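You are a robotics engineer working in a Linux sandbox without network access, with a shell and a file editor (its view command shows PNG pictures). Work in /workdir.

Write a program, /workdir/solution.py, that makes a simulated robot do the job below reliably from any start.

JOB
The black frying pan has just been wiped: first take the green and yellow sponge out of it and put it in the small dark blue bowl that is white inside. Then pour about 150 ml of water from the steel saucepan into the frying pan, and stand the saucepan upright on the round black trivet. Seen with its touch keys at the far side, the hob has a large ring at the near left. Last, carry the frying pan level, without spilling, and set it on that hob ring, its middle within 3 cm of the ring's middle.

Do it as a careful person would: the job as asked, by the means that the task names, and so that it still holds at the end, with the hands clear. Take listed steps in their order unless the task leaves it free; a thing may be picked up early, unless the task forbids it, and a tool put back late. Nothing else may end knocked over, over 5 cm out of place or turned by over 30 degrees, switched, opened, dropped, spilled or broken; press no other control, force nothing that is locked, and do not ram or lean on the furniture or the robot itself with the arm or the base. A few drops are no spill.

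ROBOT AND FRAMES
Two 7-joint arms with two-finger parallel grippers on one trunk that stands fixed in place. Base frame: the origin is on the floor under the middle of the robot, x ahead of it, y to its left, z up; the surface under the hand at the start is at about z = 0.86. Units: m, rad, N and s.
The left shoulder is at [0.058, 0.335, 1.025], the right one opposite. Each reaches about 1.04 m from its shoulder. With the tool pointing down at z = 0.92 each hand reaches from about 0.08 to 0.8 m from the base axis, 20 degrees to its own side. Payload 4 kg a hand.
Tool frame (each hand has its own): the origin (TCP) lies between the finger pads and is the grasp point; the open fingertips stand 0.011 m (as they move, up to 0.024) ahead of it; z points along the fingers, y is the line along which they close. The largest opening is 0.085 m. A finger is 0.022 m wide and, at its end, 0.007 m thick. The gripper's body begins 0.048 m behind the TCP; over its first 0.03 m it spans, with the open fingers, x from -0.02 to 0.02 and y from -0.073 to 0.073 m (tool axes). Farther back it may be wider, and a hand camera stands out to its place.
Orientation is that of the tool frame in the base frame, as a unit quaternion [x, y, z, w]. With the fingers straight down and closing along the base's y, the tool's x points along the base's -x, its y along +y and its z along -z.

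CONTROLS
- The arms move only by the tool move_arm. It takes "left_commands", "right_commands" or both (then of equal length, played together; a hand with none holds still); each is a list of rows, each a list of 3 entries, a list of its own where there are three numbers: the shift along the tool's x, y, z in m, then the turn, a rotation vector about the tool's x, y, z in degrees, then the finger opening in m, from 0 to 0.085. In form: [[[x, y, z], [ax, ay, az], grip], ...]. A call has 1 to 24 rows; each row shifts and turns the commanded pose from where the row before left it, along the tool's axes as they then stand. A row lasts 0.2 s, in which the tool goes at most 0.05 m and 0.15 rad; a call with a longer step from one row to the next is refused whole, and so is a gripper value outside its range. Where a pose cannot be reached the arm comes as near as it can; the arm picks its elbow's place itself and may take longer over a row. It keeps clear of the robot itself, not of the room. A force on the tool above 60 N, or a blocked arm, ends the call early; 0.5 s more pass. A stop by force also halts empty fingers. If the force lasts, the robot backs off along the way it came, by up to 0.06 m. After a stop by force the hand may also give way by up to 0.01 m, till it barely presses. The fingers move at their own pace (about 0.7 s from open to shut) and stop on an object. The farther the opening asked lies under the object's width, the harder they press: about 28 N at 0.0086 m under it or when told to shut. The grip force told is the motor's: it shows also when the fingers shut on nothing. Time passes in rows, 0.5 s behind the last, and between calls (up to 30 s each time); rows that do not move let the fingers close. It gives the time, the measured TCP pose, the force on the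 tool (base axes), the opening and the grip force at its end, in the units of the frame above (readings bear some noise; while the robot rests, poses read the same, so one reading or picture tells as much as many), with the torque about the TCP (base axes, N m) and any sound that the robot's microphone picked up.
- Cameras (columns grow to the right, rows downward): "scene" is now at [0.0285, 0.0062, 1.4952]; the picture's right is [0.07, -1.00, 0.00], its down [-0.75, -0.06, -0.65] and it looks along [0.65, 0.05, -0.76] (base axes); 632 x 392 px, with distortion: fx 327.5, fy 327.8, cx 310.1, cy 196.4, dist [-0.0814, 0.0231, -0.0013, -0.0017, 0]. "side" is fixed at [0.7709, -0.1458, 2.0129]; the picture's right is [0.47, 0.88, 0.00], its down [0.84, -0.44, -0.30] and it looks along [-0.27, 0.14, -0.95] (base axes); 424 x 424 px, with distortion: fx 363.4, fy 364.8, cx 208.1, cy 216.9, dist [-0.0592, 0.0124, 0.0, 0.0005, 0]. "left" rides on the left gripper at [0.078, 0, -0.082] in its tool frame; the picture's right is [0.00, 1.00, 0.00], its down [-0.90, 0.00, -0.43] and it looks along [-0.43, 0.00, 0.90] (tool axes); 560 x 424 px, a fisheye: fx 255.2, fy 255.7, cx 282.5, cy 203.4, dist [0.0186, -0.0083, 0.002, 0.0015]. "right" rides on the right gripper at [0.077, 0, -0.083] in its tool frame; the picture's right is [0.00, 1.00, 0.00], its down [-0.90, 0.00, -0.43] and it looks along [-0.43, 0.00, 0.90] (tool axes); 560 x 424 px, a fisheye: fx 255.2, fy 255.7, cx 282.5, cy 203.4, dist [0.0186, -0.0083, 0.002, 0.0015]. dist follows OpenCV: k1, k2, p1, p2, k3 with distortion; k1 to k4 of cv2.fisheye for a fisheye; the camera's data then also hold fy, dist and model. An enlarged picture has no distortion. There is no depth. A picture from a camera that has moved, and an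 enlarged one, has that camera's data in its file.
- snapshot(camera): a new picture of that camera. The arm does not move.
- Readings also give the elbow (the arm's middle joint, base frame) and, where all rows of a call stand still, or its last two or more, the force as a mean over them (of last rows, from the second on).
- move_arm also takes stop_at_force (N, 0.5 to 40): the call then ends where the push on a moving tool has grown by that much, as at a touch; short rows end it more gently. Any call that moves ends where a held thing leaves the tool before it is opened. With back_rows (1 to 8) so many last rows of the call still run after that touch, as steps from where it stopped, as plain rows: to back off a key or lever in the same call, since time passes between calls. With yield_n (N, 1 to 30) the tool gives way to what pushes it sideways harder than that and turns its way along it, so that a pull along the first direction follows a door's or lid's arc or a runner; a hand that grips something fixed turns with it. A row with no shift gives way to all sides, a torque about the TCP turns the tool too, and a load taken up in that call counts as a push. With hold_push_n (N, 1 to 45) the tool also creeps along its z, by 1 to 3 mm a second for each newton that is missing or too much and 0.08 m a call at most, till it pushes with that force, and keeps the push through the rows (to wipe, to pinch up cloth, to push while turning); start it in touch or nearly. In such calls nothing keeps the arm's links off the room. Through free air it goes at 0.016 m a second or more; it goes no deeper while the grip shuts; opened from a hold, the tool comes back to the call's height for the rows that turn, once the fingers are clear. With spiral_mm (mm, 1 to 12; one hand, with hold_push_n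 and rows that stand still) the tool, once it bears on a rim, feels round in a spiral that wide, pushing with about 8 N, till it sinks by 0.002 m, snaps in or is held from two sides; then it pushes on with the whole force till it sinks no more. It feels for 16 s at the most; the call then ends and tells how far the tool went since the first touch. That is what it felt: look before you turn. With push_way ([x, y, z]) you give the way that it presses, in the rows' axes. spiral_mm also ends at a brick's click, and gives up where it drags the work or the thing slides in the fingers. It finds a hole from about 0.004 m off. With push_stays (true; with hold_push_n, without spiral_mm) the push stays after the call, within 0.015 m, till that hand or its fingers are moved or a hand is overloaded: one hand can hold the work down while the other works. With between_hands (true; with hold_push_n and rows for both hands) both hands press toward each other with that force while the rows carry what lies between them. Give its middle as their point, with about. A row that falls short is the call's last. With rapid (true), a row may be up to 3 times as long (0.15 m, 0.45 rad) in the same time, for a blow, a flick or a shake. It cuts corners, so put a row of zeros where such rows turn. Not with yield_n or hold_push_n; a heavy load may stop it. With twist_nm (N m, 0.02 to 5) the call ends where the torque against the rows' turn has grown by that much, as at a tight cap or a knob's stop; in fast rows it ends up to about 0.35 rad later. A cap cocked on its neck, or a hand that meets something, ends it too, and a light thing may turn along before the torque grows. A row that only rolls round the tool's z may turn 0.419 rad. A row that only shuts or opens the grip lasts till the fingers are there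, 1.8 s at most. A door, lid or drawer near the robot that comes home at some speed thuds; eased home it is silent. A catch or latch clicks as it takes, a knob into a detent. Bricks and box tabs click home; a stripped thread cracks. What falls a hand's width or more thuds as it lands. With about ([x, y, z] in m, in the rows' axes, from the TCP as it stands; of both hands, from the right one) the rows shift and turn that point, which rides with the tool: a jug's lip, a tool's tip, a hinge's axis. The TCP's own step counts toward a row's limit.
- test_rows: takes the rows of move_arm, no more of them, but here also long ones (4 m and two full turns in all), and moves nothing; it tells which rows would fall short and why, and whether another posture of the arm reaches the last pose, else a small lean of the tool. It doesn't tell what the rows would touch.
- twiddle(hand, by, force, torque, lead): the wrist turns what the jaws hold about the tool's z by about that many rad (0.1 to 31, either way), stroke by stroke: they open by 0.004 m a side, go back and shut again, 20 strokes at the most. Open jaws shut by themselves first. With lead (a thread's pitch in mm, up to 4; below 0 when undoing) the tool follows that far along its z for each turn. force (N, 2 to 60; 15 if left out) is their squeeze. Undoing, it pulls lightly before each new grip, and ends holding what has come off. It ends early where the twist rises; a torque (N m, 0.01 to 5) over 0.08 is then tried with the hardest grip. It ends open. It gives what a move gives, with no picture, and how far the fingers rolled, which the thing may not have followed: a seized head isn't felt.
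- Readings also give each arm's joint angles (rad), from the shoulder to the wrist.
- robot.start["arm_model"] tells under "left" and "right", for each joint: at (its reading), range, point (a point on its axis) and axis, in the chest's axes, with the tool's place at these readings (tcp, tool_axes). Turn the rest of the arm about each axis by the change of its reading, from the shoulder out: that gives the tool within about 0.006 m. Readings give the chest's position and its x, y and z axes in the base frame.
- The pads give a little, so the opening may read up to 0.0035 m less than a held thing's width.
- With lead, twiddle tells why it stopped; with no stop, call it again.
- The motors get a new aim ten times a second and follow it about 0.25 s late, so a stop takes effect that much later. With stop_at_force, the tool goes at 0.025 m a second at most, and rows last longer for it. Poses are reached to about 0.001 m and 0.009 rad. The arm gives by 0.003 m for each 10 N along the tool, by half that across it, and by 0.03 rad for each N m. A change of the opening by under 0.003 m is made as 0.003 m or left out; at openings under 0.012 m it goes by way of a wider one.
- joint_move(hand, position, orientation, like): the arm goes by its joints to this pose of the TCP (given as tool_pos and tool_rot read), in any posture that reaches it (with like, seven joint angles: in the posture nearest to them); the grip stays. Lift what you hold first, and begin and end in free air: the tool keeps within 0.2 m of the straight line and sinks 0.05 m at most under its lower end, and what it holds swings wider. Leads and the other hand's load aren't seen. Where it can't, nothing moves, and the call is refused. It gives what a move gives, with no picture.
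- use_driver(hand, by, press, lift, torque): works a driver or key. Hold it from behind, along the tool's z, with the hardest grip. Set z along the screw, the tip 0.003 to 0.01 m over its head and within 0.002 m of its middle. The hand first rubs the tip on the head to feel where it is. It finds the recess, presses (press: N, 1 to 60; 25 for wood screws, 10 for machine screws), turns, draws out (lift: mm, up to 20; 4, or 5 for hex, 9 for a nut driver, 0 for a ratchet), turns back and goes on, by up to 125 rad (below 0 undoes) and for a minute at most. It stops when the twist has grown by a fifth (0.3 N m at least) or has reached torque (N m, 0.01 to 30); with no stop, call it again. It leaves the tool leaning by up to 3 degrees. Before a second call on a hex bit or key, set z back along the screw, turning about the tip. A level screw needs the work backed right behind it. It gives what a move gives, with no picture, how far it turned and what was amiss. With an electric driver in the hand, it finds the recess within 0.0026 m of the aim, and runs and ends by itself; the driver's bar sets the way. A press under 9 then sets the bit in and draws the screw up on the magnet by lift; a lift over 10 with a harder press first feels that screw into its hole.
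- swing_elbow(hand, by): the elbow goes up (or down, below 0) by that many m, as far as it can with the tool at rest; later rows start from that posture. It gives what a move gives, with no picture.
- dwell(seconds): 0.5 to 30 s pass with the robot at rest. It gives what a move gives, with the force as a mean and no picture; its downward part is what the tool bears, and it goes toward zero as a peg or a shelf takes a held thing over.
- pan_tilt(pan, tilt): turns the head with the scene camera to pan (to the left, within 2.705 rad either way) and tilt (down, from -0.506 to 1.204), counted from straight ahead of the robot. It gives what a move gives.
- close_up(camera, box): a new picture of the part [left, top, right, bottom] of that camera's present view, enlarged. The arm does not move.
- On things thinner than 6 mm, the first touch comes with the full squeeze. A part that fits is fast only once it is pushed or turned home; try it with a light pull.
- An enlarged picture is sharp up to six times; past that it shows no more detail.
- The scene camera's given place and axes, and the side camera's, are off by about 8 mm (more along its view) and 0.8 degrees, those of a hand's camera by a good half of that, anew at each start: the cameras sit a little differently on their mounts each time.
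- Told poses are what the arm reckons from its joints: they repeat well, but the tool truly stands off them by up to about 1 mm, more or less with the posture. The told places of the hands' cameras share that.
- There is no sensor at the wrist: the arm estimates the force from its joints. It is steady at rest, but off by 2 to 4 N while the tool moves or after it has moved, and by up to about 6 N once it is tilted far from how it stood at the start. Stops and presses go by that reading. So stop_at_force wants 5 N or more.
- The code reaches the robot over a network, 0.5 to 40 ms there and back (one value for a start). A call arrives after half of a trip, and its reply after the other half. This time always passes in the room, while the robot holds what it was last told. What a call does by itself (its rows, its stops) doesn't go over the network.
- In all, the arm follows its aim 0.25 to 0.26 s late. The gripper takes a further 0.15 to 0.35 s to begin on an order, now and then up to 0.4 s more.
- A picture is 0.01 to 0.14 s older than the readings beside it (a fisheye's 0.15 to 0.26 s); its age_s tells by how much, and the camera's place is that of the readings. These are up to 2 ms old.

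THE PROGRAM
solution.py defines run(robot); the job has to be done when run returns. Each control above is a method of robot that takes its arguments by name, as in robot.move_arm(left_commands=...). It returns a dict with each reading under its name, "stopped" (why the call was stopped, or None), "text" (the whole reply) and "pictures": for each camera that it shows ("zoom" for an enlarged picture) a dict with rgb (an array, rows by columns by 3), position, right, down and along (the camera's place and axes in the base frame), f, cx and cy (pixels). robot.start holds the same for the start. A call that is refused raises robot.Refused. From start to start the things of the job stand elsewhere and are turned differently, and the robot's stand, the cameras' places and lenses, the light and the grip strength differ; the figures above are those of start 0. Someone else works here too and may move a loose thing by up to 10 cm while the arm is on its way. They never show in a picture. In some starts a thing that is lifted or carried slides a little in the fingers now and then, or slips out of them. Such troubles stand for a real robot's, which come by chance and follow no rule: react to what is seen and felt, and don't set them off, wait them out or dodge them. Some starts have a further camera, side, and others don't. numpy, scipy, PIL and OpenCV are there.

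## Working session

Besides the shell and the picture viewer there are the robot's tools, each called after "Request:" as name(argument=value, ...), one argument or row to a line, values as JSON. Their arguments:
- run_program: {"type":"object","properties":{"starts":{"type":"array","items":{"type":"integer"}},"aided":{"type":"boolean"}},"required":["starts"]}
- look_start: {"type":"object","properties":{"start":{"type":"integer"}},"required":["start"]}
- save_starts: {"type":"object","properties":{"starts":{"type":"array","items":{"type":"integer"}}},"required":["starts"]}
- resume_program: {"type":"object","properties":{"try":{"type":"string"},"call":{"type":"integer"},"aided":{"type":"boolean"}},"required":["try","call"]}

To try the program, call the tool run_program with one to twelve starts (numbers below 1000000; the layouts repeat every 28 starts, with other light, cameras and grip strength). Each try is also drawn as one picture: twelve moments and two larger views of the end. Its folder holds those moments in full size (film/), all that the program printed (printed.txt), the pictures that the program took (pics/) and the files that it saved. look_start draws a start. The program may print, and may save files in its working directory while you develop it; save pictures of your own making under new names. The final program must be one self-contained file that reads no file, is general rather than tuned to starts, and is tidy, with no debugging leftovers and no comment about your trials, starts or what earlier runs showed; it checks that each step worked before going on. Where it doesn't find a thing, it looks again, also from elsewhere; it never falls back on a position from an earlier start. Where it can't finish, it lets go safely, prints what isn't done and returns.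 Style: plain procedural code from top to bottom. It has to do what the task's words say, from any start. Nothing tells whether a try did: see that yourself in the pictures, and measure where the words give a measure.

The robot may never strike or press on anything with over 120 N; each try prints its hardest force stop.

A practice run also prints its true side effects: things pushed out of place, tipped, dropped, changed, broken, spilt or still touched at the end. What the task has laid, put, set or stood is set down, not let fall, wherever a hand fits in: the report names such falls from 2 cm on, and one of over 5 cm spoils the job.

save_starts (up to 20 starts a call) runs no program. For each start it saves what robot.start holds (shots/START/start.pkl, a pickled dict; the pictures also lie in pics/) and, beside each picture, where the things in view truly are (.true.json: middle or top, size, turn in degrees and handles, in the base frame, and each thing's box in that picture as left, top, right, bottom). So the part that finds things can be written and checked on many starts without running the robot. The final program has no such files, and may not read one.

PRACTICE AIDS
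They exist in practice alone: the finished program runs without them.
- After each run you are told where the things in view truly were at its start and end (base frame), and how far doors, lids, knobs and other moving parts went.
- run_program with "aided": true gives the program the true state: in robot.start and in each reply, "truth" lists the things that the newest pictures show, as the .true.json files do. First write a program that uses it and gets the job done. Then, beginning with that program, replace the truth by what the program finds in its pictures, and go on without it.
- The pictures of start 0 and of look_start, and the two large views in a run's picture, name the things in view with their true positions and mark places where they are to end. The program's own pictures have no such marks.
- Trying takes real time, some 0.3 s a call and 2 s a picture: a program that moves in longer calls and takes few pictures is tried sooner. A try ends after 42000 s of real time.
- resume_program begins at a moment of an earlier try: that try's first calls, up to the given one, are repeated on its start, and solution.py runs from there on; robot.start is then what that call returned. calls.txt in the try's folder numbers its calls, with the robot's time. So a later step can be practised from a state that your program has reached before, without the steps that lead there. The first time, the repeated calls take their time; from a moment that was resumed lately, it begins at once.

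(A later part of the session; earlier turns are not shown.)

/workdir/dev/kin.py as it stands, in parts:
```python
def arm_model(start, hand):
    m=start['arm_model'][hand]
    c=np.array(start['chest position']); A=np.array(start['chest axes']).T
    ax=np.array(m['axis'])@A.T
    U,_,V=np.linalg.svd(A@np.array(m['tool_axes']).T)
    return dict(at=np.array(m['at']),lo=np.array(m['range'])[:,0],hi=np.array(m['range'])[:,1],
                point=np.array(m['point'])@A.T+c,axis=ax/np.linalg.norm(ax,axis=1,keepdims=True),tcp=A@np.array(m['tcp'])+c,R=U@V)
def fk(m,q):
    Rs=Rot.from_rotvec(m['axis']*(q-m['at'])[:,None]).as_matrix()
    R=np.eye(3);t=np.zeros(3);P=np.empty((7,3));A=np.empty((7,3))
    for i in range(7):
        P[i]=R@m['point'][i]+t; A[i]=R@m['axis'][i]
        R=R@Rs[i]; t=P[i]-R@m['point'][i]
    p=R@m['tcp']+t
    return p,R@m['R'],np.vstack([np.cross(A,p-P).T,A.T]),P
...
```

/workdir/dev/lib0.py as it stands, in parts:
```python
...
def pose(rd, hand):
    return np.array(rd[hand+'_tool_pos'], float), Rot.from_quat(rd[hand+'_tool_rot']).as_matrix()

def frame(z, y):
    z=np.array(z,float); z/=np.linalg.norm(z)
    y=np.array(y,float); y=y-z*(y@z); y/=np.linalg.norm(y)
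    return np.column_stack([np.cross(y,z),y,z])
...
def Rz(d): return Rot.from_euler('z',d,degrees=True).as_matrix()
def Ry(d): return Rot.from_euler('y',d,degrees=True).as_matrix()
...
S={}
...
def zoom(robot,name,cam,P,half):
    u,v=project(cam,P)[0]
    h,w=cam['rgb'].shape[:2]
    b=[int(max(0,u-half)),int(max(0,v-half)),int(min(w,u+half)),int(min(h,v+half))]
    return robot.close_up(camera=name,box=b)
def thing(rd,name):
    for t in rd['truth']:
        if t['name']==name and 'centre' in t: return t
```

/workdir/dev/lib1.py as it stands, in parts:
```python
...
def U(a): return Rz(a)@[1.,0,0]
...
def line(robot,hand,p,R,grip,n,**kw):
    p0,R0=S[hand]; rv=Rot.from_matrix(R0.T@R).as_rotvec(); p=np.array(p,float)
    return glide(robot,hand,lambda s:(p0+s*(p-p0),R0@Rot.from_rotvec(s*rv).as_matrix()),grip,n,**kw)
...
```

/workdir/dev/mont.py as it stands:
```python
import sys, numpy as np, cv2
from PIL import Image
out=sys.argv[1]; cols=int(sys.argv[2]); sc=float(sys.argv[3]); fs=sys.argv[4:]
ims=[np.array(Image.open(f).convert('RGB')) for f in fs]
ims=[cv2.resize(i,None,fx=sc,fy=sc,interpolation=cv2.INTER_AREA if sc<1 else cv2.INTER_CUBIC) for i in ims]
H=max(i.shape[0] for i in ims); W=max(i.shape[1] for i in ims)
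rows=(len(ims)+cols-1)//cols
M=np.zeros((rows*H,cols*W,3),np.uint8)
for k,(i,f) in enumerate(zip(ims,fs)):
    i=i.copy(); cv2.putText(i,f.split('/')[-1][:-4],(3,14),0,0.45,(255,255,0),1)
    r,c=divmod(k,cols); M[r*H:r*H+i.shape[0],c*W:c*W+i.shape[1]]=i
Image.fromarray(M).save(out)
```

View /workdir/dev/m.png

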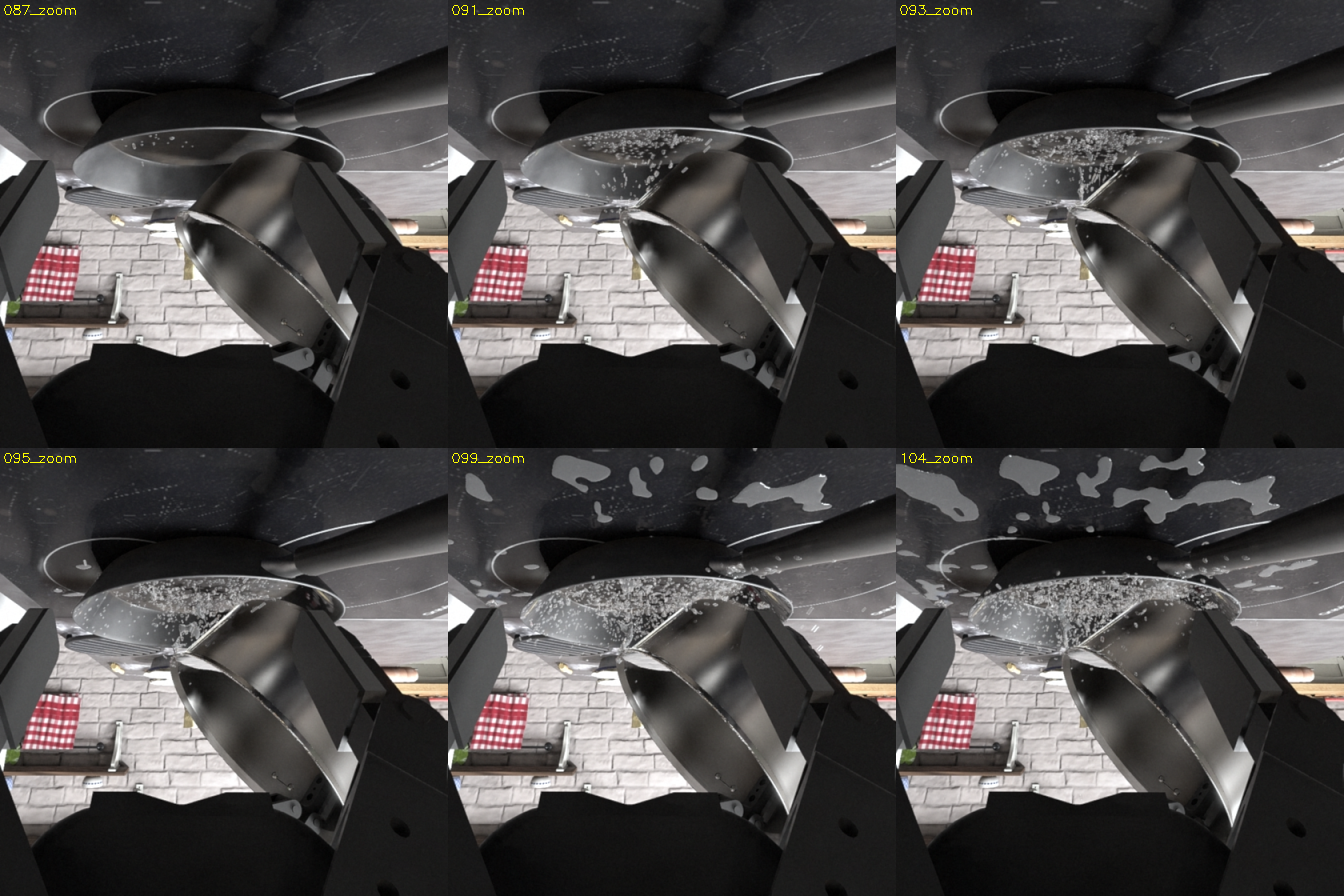

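```bash
cd /workdir; cat > dev/e8.py <<'E'
RATE=0.2; Z=0.885; OFF=0.04
def lin(robot,hand,f,grip,n):
    p0,R0=S[hand]; rows=[]
    for i in range(1,n+1):
        p,R=f(i/n); rows.append([(R0.T@(p-p0)).tolist(),Rot.from_matrix(R0.T@R).as_rotvec(degrees=True).tolist(),grip]); p0,R0=p,R
    S[hand]=(p0,R0); rd=robot.move_arm(**{hand+'_commands':rows}); return rd
def run(robot):
    S['rd']=robot.start
    for h in('left','right'): S[h]=pose(robot.start,h)
    spot=np.array([0.46,0.06,0])
    G=(np.array([0.082,0,0.068]),frame([0,0,-1],[1,0,0]))
    def tool(c,Ro): return c+Ro@G[0],Ro@G[1]
    HEEL=np.array([-0.082,0,0]); phi=-15
    def pour(th,z=Z):
        Ro=Rz(phi)@Ry(-th); heel=spot+OFF*U(phi)+[0,0,z]
        return tool(heel-Ro@HEEL,Ro)
    cam=robot.snapshot(camera='scene')['pictures']['scene']
    line(robot,'right',*pour(41),0.0,16)
    th=41
    while th<49:
        rd=lin(robot,'right',lambda s:pour(th+s),0.0,int(5/RATE)-2); th+=1
        print(th,rd['time_s'],rd['right_wrist_force'])
        zoom(robot,'scene',cam,spot+[0,0,0.92],85)
    robot.dwell(seconds=6)
    zoom(robot,'scene',cam,spot+[0,0,0.92],85)
E
cat dev/lib0.py dev/kin.py dev/lib1.py dev/e8.py > solution.py
```

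```text
(no output)
```

Request:
resume_program(
  try="runs/010_start0",
  call=57,
)

```text
start 0: the program ran to its end; ended at 162 s after 20 calls; force stops 0; side effects: saucepan tipped; saucepan is still touched; picture: runs/012_start0/film.png
truly, at the start (base frame, m): sponge middle [0.596, 0.074, 0.886]; navy flowered bowl middle [0.939, 0.106, 0.89], turned 13.0 degrees; saucepan middle [0.59, -0.303, 0.909], turned -90.0 degrees; frying pan middle [0.621, 0.145, 0.903], turned 70.0 degrees; trivet top [0.331, -0.236, 0.878], turned -46.0 degrees; hob back right ring top [0.398, 0.37, 0.866], turned 90.0 degrees; trivet middle [0.331, -0.236, 0.869], turned -46.0 degrees
truly, at the end (base frame, m): sponge middle [0.953, 0.103, 0.916]; navy flowered bowl middle [0.939, 0.106, 0.89], turned 13.0 degrees; saucepan middle [0.544, -0.012, 1.021], turned -62.0 degrees; frying pan middle [0.485, 0.132, 0.903], turned 70.0 degrees; trivet top [0.331, -0.236, 0.878], turned -46.0 degrees; hob back right ring top [0.398, 0.37, 0.866], turned 90.0 degrees; hob power key middle [0.764, 0.092, 0.866], slid to -0.0 (shut 0.0, open 0.002); hob minus key middle [0.764, 0.132, 0.866], slid to -0.0 (shut 0.0, open 0.002); hob plus key middle [0.764, 0.172, 0.866], slid to -0.0 (shut 0.0, open 0.002); hob one zone key middle [0.764, 0.232, 0.866], slid to -0.0 (shut 0.0, open 0.002); hob two zone key middle [0.764, 0.272, 0.866], slid to -0.0 (shut 0.0, open 0.002); trivet middle [0.331, -0.236, 0.869], turned -46.0 degrees; hob three zone key middle [0.764, 0.312, 0.866], slid to -0.0 (shut 0.0, open 0.002); hob four zone key middle [0.764, 0.352, 0.866], slid to -0.0 (shut 0.0, open 0.002)
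truly, parts that move: hob power key slides from 0 (shut) to 2 (open) mm: -0 at the start, -0 to -0 on the way, -0 at the end; hob minus key slides from 0 (shut) to 2 (open) mm: -0 at the start, -0 to -0 on the way, -0 at the end; hob plus key slides from 0 (shut) to 2 (open) mm: -0 at the start, -0 to -0 on the way, -0 at the end; hob one zone key slides from 0 (shut) to 2 (open) mm: -0 at the start, -0 to -0 on the way, -0 at the end; hob two zone key slides from 0 (shut) to 2 (open) mm: -0 at the start, -0 to -0 on the way, -0 at the end; hob three zone key slides from 0 (shut) to 2 (open) mm: -0 at the start, -0 to -0 on the way, -0 at the end; hob four zone key slides from 0 (shut) to 2 (open) mm: -0 at the start, -0 to -0 on the way, -0 at the end
right 114.4 None [0.5749 0.029  1.0434] err [-0.0002 -0.0002 -0.0005] [0.12 0.34 0.19] [-0.3, 0.4, -13.3] 0.004 [0.899, 0.56, -0.014, 1.342, 0.764, 1.061, 0.075]
42 119.5 [-1.3, -2.4, -11.1]
43 124.7 [-0.2, -0.4, -13.2]
44 129.8 [-0.5, -0.3, -11.6]
45 135.0 [-0.2, -0.2, -11.0]
46 140.1 [-0.6, -0.2, -10.5]
47 145.3 [0.6, -0.2, -10.9]
48 150.4 [-0.9, 0.0, -12.6]
49 155.6 [-1.0, -0.1, -10.4]
```

```bash
cd /workdir/runs/012_start0/pics; Z=($(ls *zoom.png)); python3 /workdir/dev/mont.py /workdir/dev/m.png 2 0.9 ${Z[1]} ${Z[3]} ${Z[6]} ${Z[8]}
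```

```text
(no output)
```

View /workdir/dev/m.png

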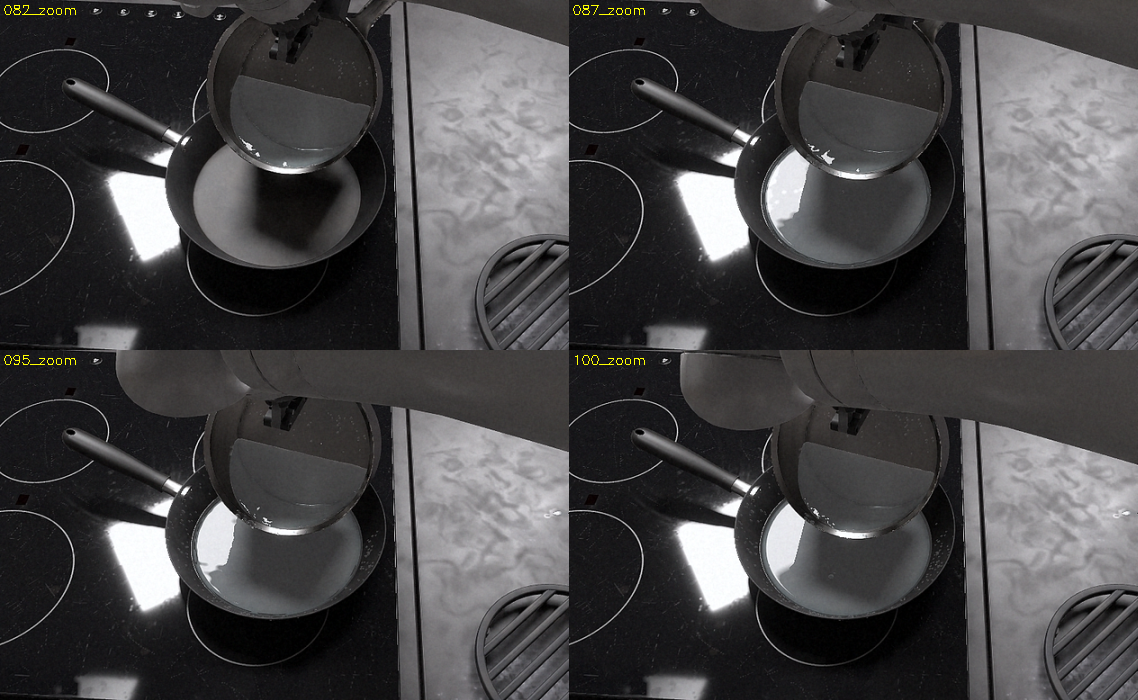

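```bash
cd /workdir; cat > dev/survey.py <<'E'
def run(robot):
    S['rd']=robot.start
    for hand,s in (('left',-1),('right',1)):
        m=arm_model(robot.start,hand)
        q=np.array([0.95*s,0.25,0,1.2,0,1.45,0]); p,R,_,_=fk(m,q)
        rd=robot.joint_move(hand=hand,position=p.tolist(),orientation=Rot.from_matrix(R).as_quat().tolist(),like=q.tolist())
        print(p,rd['time_s'],rd[hand+'_joint angles'])
    robot.pan_tilt(pan=-0.05,tilt=0.87)
    rd=robot.snapshot(camera='scene'); cam=rd['pictures']['scene']
    t=thing(rd,'saucepan'); a=np.radians(t['yaw']); c=np.array(t['centre'])-0.083*np.array([np.cos(a),np.sin(a),0])
    out=dict(scene=cam,truth=rd['truth'])
    out['pot']=zoom(robot,'scene',cam,c+[0,0,0.02],int(cam['f']*0.135))['pictures']['zoom']
    out['bowl']=zoom(robot,'scene',cam,thing(rd,'navy flowered bowl')['centre'],60)['pictures']['zoom']
    pickle.dump(out,open('survey.pkl','wb'))
E
cat dev/lib0.py dev/kin.py dev/survey.py > solution.py; python3 - <<'E'
exec(open('/workdir/dev/lib0.py').read()); exec(open('/workdir/dev/kin.py').read())
s0=pickle.load(open('/workdir/shots/0/start.pkl','rb'))
for hand,s in (('left',-1),('right',1)):
    print(fk(arm_model(s0,hand),np.array([0.95*s,0.25,0,1.2,0,1.45,0]))[0])
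E
```

```text
[0.34624806 0.72787975 1.16996476]
[0.34407622 0.06938904 1.16995108]
```

Request:
run_program(
  starts=[1,3,4,7,9,10],
  aided=true,
)

```text
start 1: the program ran to its end; ended at 17 s after 6 calls; force stops 0; side effects: none; picture: runs/013_start1/film.png
truly, at the start (base frame, m): sponge middle [0.596, 0.074, 0.886]; navy flowered bowl middle [0.952, -0.038, 0.89], turned -144.0 degrees; saucepan middle [0.77, -0.329, 0.909], turned 18.0 degrees; frying pan middle [0.621, 0.145, 0.903], turned 70.0 degrees; trivet top [0.326, -0.199, 0.878], turned 13.0 degrees; hob back right ring top [0.398, 0.37, 0.866], turned 90.0 degrees; trivet middle [0.326, -0.199, 0.869], turned 13.0 degrees; hob plus key middle [0.764, 0.172, 0.866], slid to -0.0 (shut 0.0, open 0.002); hob minus key middle [0.764, 0.132, 0.866], slid to -0.0 (shut 0.0, open 0.002); hob one zone key middle [0.764, 0.232, 0.866], slid to -0.0 (shut 0.0, open 0.002); hob two zone key middle [0.764, 0.272, 0.866], slid to -0.0 (shut 0.0, open 0.002)
truly, at the end (base frame, m): sponge middle [0.596, 0.074, 0.886]; navy flowered bowl middle [0.952, -0.038, 0.89], turned -144.0 degrees; saucepan middle [0.77, -0.329, 0.909], turned 18.0 degrees; frying pan middle [0.621, 0.145, 0.903], turned 70.0 degrees; trivet top [0.326, -0.199, 0.878], turned 13.0 degrees; hob back right ring top [0.398, 0.37, 0.866], turned 90.0 degrees; trivet middle [0.326, -0.199, 0.869], turned 13.0 degrees
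truly, parts that move: hob plus key slides from 0 (shut) to 2 (open) mm: -0 at the start, -0 to -0 on the way, -0 at the end; hob minus key slides from 0 (shut) to 2 (open) mm: -0 at the start, -0 to -0 on the way, -0 at the end; hob one zone key slides from 0 (shut) to 2 (open) mm: -0 at the start, -0 to -0 on the way, -0 at the end; hob two zone key slides from 0 (shut) to 2 (open) mm: -0 at the start, -0 to -0 on the way, -0 at the end
[0.34618459 0.72791754 1.16987888] 8.1 [-0.906, 0.246, 0.059, 1.204, -0.016, 1.449, 0.014]
[0.34403191 0.06962795 1.16985513] 16.1 [0.963, 0.25, 0.016, 1.203, -0.003, 1.449, 0.002]

start 3: the program ran to its end; ended at 18 s after 6 calls; force stops 0; side effects: none; picture: runs/013_start3/film.png
truly, at the start (base frame, m): sponge middle [0.546, -0.026, 0.886]; navy flowered bowl middle [0.918, -0.06, 0.89], turned -78.0 degrees; saucepan middle [0.646, -0.369, 0.909], turned -173.0 degrees; frying pan middle [0.571, 0.045, 0.903], turned 70.0 degrees; trivet top [0.266, -0.255, 0.878], turned -86.0 degrees; hob back right ring top [0.348, 0.27, 0.866], turned 90.0 degrees; trivet middle [0.266, -0.255, 0.869], turned -86.0 degrees; hob plus key middle [0.714, 0.072, 0.866], slid to -0.0 (shut 0.0, open 0.002); hob one zone key middle [0.714, 0.132, 0.866], slid to -0.0 (shut 0.0, open 0.002); hob minus key middle [0.714, 0.032, 0.866], slid to -0.0 (shut 0.0, open 0.002); hob two zone key middle [0.714, 0.172, 0.866], slid to -0.0 (shut 0.0, open 0.002); hob power key middle [0.714, -0.008, 0.866], slid to -0.0 (shut 0.0, open 0.002); hob three zone key middle [0.714, 0.212, 0.866], slid to -0.0 (shut 0.0, open 0.002); hob four zone key middle [0.714, 0.252, 0.866], slid to -0.0 (shut 0.0, open 0.002); meat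 pie middle [0.398, -0.572, 0.881], turned 90.0 degrees
truly, at the end (base frame, m): sponge middle [0.546, -0.026, 0.886]; navy flowered bowl middle [0.918, -0.06, 0.89], turned -78.0 degrees; saucepan middle [0.646, -0.369, 0.909], turned -173.0 degrees; frying pan middle [0.571, 0.045, 0.903], turned 70.0 degrees; trivet top [0.266, -0.255, 0.878], turned -86.0 degrees; hob back right ring top [0.348, 0.27, 0.866], turned 90.0 degrees; trivet middle [0.266, -0.255, 0.869], turned -86.0 degrees
truly, parts that move: hob plus key slides from 0 (shut) to 2 (open) mm: -0 at the start, -0 to -0 on the way, -0 at the end; hob one zone key slides from 0 (shut) to 2 (open) mm: -0 at the start, -0 to -0 on the way, -0 at the end; hob minus key slides from 0 (shut) to 2 (open) mm: -0 at the start, -0 to -0 on the way, -0 at the end; hob two zone key slides from 0 (shut) to 2 (open) mm: -0 at the start, -0 to -0 on the way, -0 at the end; hob power key slides from 0 (shut) to 2 (open) mm: -0 at the start, -0 to -0 on the way, -0 at the end; hob three zone key slides from 0 (shut) to 2 (open) mm: -0 at the start, -0 to -0 on the way, -0 at the end; hob four zone key slides from 0 (shut) to 2 (open) mm: -0 at the start, -0 to -0 on the way, -0 at the end
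[0.34627594 0.72798949 1.16985548] 7.8 [-0.915, 0.246, 0.051, 1.206, -0.014, 1.447, 0.012]
[0.34418275 0.06969117 1.16975624] 16.4 [0.929, 0.251, -0.03, 1.197, 0.01, 1.45, -0.003]

start 4: the program ran to its end; ended at 16 s after 6 calls; force stops 0; side effects: none; picture: runs/013_start4/film.png
truly, at the start (base frame, m): sponge middle [0.546, -0.025, 0.886]; navy flowered bowl middle [0.797, -0.381, 0.89], turned -135.0 degrees; saucepan middle [0.54, -0.403, 0.909], turned -90.0 degrees; frying pan middle [0.571, 0.045, 0.903], turned 70.0 degrees; trivet top [0.254, -0.3, 0.878], turned 177.0 degrees; hob back right ring top [0.348, 0.27, 0.866], turned 90.0 degrees; trivet middle [0.254, -0.3, 0.869], turned 177.0 degrees; meat pie middle [0.398, -0.572, 0.881], turned 90.0 degrees
truly, at the end (base frame, m): sponge middle [0.546, -0.025, 0.886]; navy flowered bowl middle [0.797, -0.381, 0.89], turned -135.0 degrees; saucepan middle [0.54, -0.403, 0.909], turned -90.0 degrees; frying pan middle [0.571, 0.045, 0.903], turned 70.0 degrees; trivet top [0.254, -0.3, 0.878], turned 177.0 degrees; hob back right ring top [0.348, 0.27, 0.866], turned 90.0 degrees
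[0.34602422 0.72809297 1.16980277] 7.6 [-0.915, 0.25, 0.052, 1.199, -0.016, 1.452, 0.01]
[0.34427207 0.06972649 1.1697711 ] 14.9 [0.983, 0.253, 0.045, 1.196, -0.012, 1.456, 0.014]

start 7: the program ran to its end; ended at 17 s after 6 calls; force stops 0; side effects: none; picture: runs/013_start7/film.png
truly, at the start (base frame, m): sponge middle [0.646, 0.025, 0.886]; navy flowered bowl middle [0.963, -0.33, 0.89], turned 71.0 degrees; saucepan middle [0.64, -0.353, 0.909], turned -90.0 degrees; frying pan middle [0.671, 0.095, 0.903], turned 70.0 degrees; trivet top [0.423, -0.274, 0.878], turned 8.0 degrees; hob back right ring top [0.448, 0.32, 0.866], turned 90.0 degrees; trivet middle [0.423, -0.274, 0.869], turned 8.0 degrees; hob plus key middle [0.814, 0.122, 0.866], slid to -0.0 (shut 0.0, open 0.002); hob minus key middle [0.814, 0.082, 0.866], slid to -0.0 (shut 0.0, open 0.002)
truly, at the end (base frame, m): sponge middle [0.646, 0.025, 0.886]; navy flowered bowl middle [0.963, -0.33, 0.89], turned 71.0 degrees; saucepan middle [0.64, -0.353, 0.909], turned -90.0 degrees; frying pan middle [0.671, 0.095, 0.903], turned 70.0 degrees; trivet top [0.423, -0.274, 0.878], turned 8.0 degrees; hob back right ring top [0.448, 0.32, 0.866], turned 90.0 degrees
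truly, parts that move: hob plus key slides from 0 (shut) to 2 (open) mm: -0 at the start, -0 to -0 on the way, -0 at the end; hob minus key slides from 0 (shut) to 2 (open) mm: -0 at the start, -0 to -0 on the way, -0 at the end
[0.34587524 0.72802607 1.1697856 ] 7.9 [-0.927, 0.248, 0.033, 1.204, -0.007, 1.449, 0.01]
[0.34401974 0.06961471 1.16975321] 16.0 [0.981, 0.246, 0.044, 1.206, -0.014, 1.445, 0.012]

start 9: the program ran to its end; ended at 17 s after 6 calls; force stops 0; side effects: none; picture: runs/013_start9/film.png
truly, at the start (base frame, m): sponge middle [0.596, 0.025, 0.886]; navy flowered bowl middle [0.915, -0.185, 0.89], turned -113.0 degrees; saucepan middle [0.59, -0.353, 0.909], turned -90.0 degrees; frying pan middle [0.621, 0.095, 0.903], turned 70.0 degrees; trivet top [0.317, -0.241, 0.878], turned 167.0 degrees; hob back right ring top [0.398, 0.32, 0.866], turned 90.0 degrees; trivet middle [0.317, -0.241, 0.869], turned 167.0 degrees; hob plus key middle [0.764, 0.122, 0.866], slid to -0.0 (shut 0.0, open 0.002); hob minus key middle [0.764, 0.082, 0.866], slid to -0.0 (shut 0.0, open 0.002); hob one zone key middle [0.764, 0.182, 0.866], slid to -0.0 (shut 0.0, open 0.002); hob power key middle [0.764, 0.042, 0.866], slid to -0.0 (shut 0.0, open 0.002); hob two zone key middle [0.764, 0.222, 0.866], slid to -0.0 (shut 0.0, open 0.002); hob three zone key middle [0.764, 0.262, 0.866], slid to -0.0 (shut 0.0, open 0.002); hob four zone key middle [0.764, 0.302, 0.866], slid to -0.0 (shut 0.0, open 0.002)
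truly, at the end (base frame, m): sponge middle [0.596, 0.025, 0.886]; navy flowered bowl middle [0.915, -0.185, 0.89], turned -113.0 degrees; saucepan middle [0.59, -0.353, 0.909], turned -90.0 degrees; frying pan middle [0.621, 0.095, 0.903], turned 70.0 degrees; trivet top [0.317, -0.241, 0.878], turned 167.0 degrees; hob back right ring top [0.398, 0.32, 0.866], turned 90.0 degrees; trivet middle [0.317, -0.241, 0.869], turned 167.0 degrees
truly, parts that move: hob plus key slides from 0 (shut) to 2 (open) mm: -0 at the start, -0 to -0 on the way, -0 at the end; hob minus key slides from 0 (shut) to 2 (open) mm: -0 at the start, -0 to -0 on the way, -0 at the end; hob one zone key slides from 0 (shut) to 2 (open) mm: -0 at the start, -0 to -0 on the way, -0 at the end; hob power key slides from 0 (shut) to 2 (open) mm: -0 at the start, -0 to -0 on the way, -0 at the end; hob two zone key slides from 0 (shut) to 2 (open) mm: -0 at the start, -0 to -0 on the way, -0 at the end; hob three zone key slides from 0 (shut) to 2 (open) mm: -0 at the start, -0 to -0 on the way, -0 at the end; hob four zone key slides from 0 (shut) to 2 (open) mm: -0 at the start, -0 to -0 on the way, -0 at the end
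[0.34601979 0.72812666 1.16992514] 7.9 [-0.918, 0.25, 0.049, 1.199, -0.014, 1.452, 0.012]
[0.34391646 0.06978039 1.16986376] 16.0 [0.986, 0.251, 0.052, 1.199, -0.017, 1.454, 0.019]

start 10: the program ran to its end; ended at 17 s after 6 calls; force stops 0; side effects: none; picture: runs/013_start10/film.png
truly, at the start (base frame, m): sponge middle [0.646, 0.024, 0.886]; navy flowered bowl middle [0.959, -0.259, 0.89], turned 19.0 degrees; saucepan middle [0.727, -0.349, 0.909], turned 83.0 degrees; frying pan middle [0.671, 0.095, 0.903], turned 70.0 degrees; trivet top [0.392, -0.259, 0.878], turned 77.0 degrees; hob back right ring top [0.448, 0.32, 0.866], turned 90.0 degrees; trivet middle [0.392, -0.259, 0.869], turned 77.0 degrees
truly, at the end (base frame, m): sponge middle [0.646, 0.024, 0.886]; navy flowered bowl middle [0.959, -0.259, 0.89], turned 19.0 degrees; saucepan middle [0.727, -0.349, 0.909], turned 83.0 degrees; frying pan middle [0.671, 0.095, 0.903], turned 70.0 degrees; trivet top [0.392, -0.259, 0.878], turned 77.0 degrees; hob back right ring top [0.448, 0.32, 0.866], turned 90.0 degrees; trivet middle [0.392, -0.259, 0.869], turned 77.0 degrees
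[0.34640847 0.72791849 1.16969544] 7.8 [-0.897, 0.25, 0.077, 1.201, -0.026, 1.452, 0.012]
[0.34412942 0.06967867 1.16978439] 16.1 [0.929, 0.251, -0.033, 1.197, 0.016, 1.45, -0.01]
```

```bash
cd /workdir; ls; ls dev runs; cat dev/lib0.py dev/kin.py dev/lib1.py
```

```text
dev
pics
runs
shots
solution.py
start0
dev:
e1.py
e2.py
e3.py
e4.py
e5.py
e6.py
e7.py
e8.py
geo.py
k1.py
k2.py
kin.py
lib0.py
lib1.py
m.png
mont.py
ov0.png
ov12.png
ov18.png
ov24.png
ov30.png
ov36.png
ov6.png
overview.py
overview.txt
survey.py
table.py
tq.py

runs:
003_start0
004_start0
005_start0
006_start0
007_start0
008_start0
009_start0
010_start0
011_start0
012_start0
013_start1
013_start10
013_start3
013_start4
013_start7
013_start9
import numpy as np, cv2, pickle
from scipy.spatial.transform import Rotation as Rot

def pose(rd, hand):
    return np.array(rd[hand+'_tool_pos'], float), Rot.from_quat(rd[hand+'_tool_rot']).as_matrix()

def frame(z, y):
    z=np.array(z,float); z/=np.linalg.norm(z)
    y=np.array(y,float); y=y-z*(y@z); y/=np.linalg.norm(y)
    return np.column_stack([np.cross(y,z),y,z])
DOWN=frame([0,0,-1],[0,1,0])
def Rz(d): return Rot.from_euler('z',d,degrees=True).as_matrix()
def Ry(d): return Rot.from_euler('y',d,degrees=True).as_matrix()
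def Rx(d): return Rot.from_euler('x',d,degrees=True).as_matrix()

def rows_to(p0,R0,p1,R1,grip,step=0.04,turn=0.12,nmin=1):
    rv=Rot.from_matrix(R0.T@R1).as_rotvec()
    n=max(nmin,int(np.ceil(max(np.linalg.norm(p1-p0)/step,np.linalg.norm(rv)/turn))))
    rows=[];R=R0
    for i in range(n):
        rows.append([(R.T@(p1-p0)/n).tolist(),np.degrees(rv/n).tolist(),float(grip)])
        R=R@Rot.from_rotvec(rv/n).as_matrix()
    return rows
S={}
def go(robot,hand,p,R,grip,step=0.04,turn=0.12,nmin=1,**kw):
    p0,R0=pose(S['rd'],hand)
    rows=rows_to(p0,R0,np.array(p,float),R,grip,step,turn,nmin)
    for i in range(0,len(rows),24):
        S['rd']=robot.move_arm(**{hand+'_commands':rows[i:i+24]},**kw)
        if S['rd']['stopped']: print('STOP',S['rd']['stopped']); break
    p1,R1=pose(S['rd'],hand)
    print(hand,'t',S['rd']['time_s'],'at',p1,'err',np.round(p1-p,4),np.round(np.degrees(Rot.from_matrix(R1@R.T).as_rotvec()),2),'F',S['rd'][hand+'_wrist_force'],'M',S['rd'][hand+'_moment'],'w',S['rd'][hand+'_width'],S['rd'][hand+'_grasp_force'])
    return S['rd']
def project(cam,P):
    P=np.atleast_2d(np.array(P,float))-cam['position']
    X=np.stack([P@cam['right'],P@cam['down'],P@cam['along']],-1)
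    d=cam.get('dist'); fy=cam.get('fy',cam['f'])
    if cam.get('model')=='fisheye':
        r=np.hypot(X[...,0],X[...,1]); th=np.arctan2(r,X[...,2])
        td=th*(1+d[0]*th**2+d[1]*th**4+d[2]*th**6+d[3]*th**8)
        x=X[...,0]/np.maximum(r,1e-9)*td; y=X[...,1]/np.maximum(r,1e-9)*td
    else:
        x=X[...,0]/X[...,2]; y=X[...,1]/X[...,2]
        if d is not None:
            r2=x*x+y*y; k=1+d[0]*r2+d[1]*r2**2+d[4]*r2**3
            x,y=x*k+2*d[2]*x*y+d[3]*(r2+2*x*x), y*k+d[2]*(r2+2*y*y)+2*d[3]*x*y
    return np.stack([cam['f']*x+cam['cx'],fy*y+cam['cy']],-1)
def zoom(robot,name,cam,P,half):
    u,v=project(cam,P)[0]
    h,w=cam['rgb'].shape[:2]
    b=[int(max(0,u-half)),int(max(0,v-half)),int(min(w,u+half)),int(min(h,v+half))]
    return robot.close_up(camera=name,box=b)
def thing(rd,name):
    for t in rd['truth']:
        if t['name']==name and 'centre' in t: return t
def arm_model(start, hand):
    m=start['arm_model'][hand]
    c=np.array(start['chest position']); A=np.array(start['chest axes']).T
    ax=np.array(m['axis'])@A.T
    U,_,V=np.linalg.svd(A@np.array(m['tool_axes']).T)
    return dict(at=np.array(m['at']),lo=np.array(m['range'])[:,0],hi=np.array(m['range'])[:,1],
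                point=np.array(m['point'])@A.T+c,axis=ax/np.linalg.norm(ax,axis=1,keepdims=True),tcp=A@np.array(m['tcp'])+c,R=U@V)
def fk(m,q):
    Rs=Rot.from_rotvec(m['axis']*(q-m['at'])[:,None]).as_matrix()
    R=np.eye(3);t=np.zeros(3);P=np.empty((7,3));A=np.empty((7,3))
    for i in range(7):
        P[i]=R@m['point'][i]+t; A[i]=R@m['axis'][i]
        R=R@Rs[i]; t=P[i]-R@m['point'][i]
    p=R@m['tcp']+t
    return p,R@m['R'],np.vstack([np.cross(A,p-P).T,A.T]),P
def ik(m,q,p,R,iters=60,centre=0.3):
    q=np.array(q,float)
    for it in range(iters):
        p0,R0,J,_=fk(m,q)
        e=np.r_[p-p0,0.3*Rot.from_matrix(R@R0.T).as_rotvec()]; J[3:]*=0.3
        Ji=J.T@np.linalg.inv(J@J.T+1e-4*np.eye(6))
        g=np.maximum(0,m['lo']+0.5-q)-np.maximum(0,q-m['hi']+0.5)
        dq=Ji@e+centre*(g-Ji@(J@g))
        s=np.abs(dq).max()
        if s<2e-3 and np.linalg.norm(e)<1e-3: break
        q=np.clip(q+dq*min(1,0.4/s),m['lo'],m['hi'])
    return q,np.linalg.norm(e)
def margin(m,q): return np.minimum(q-m['lo'],m['hi']-q).min()
def jmove(robot,hand,p,R,q0=None):
    m=arm_model(robot.start,hand); p=np.array(p,float)
    best=None
    for q7 in (-2,0,2):
        q=np.array([0,0.6,0,1.35,0,1.2,q7]) if q0 is None else np.array(q0)
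        q,e=ik(m,q,p,R)
        sc=e*1000-min(margin(m,q),0.6)+0.1*abs(q[2])
        if best is None or sc<best[0]: best=(sc,q)
    S['rd']=rd=robot.joint_move(hand=hand,position=p.tolist(),orientation=Rot.from_matrix(R).as_quat().tolist(),like=best[1].tolist())
    print('jmove',hand,rd['time_s'],rd[hand+'_tool_pos'],rd[hand+'_joint angles'],np.round(best[1],2),rd['stopped'])
    return rd
def st(rd,n):
    t=thing(rd,n); print('   ',n,t and {k:t[k] for k in t if k not in('name','box','size')})
def mean(robot,hand,s=2):
    rd=robot.dwell(seconds=s); print('   mean',hand,rd[hand+'_mean force'],rd[hand+'_moment'],rd[hand+'_tool_pos'],rd[hand+'_tool_rot'],rd[hand+'_width']); S['rd']=rd; return rd
UP=np.array([0,0,1.])
def U(a): return Rz(a)@[1.,0,0]
def glide(robot,hand,f,grip,n,**kw):
    """f(s)->(p,R), eased"""
    p0,R0=S[hand]; rows=[]
    for i in range(1,n+1):
        s=i/n; s=s*s*(3-2*s); p,R=f(s)
        rows.append([(R0.T@(p-p0)).tolist(),Rot.from_matrix(R0.T@R).as_rotvec(degrees=True).tolist(),grip]); p0,R0=p,R
    S[hand]=(p0,R0)
    S['rd']=rd=robot.move_arm(**{hand+'_commands':rows},**kw)
    p1,R1=pose(rd,hand)
    if kw.get('quiet') is None: print(hand,rd['time_s'],rd['stopped'],p1,'err',np.round(p1-p0,4),np.round(np.degrees(Rot.from_matrix(R1@R0.T).as_rotvec()),2),rd[hand+'_wrist_force'],rd[hand+'_width'],rd[hand+'_joint angles'])
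    if np.linalg.norm(p1-p0)>0.012: raise RuntimeError('fell short')
    return rd
def line(robot,hand,p,R,grip,n,**kw):
    p0,R0=S[hand]; rv=Rot.from_matrix(R0.T@R).as_rotvec(); p=np.array(p,float)
    return glide(robot,hand,lambda s:(p0+s*(p-p0),R0@Rot.from_rotvec(s*rv).as_matrix()),grip,n,**kw)
def jm(robot,hand,p,R):
    rd=jmove(robot,hand,p,R); S[hand]=pose(rd,hand)
def look(robot,name,P,hand=None,half=60):
    rd=robot.snapshot(camera='scene'); st(rd,name)
    zoom(robot,'scene',rd['pictures']['scene'],P,half)
    if hand: robot.snapshot(camera=hand)
```

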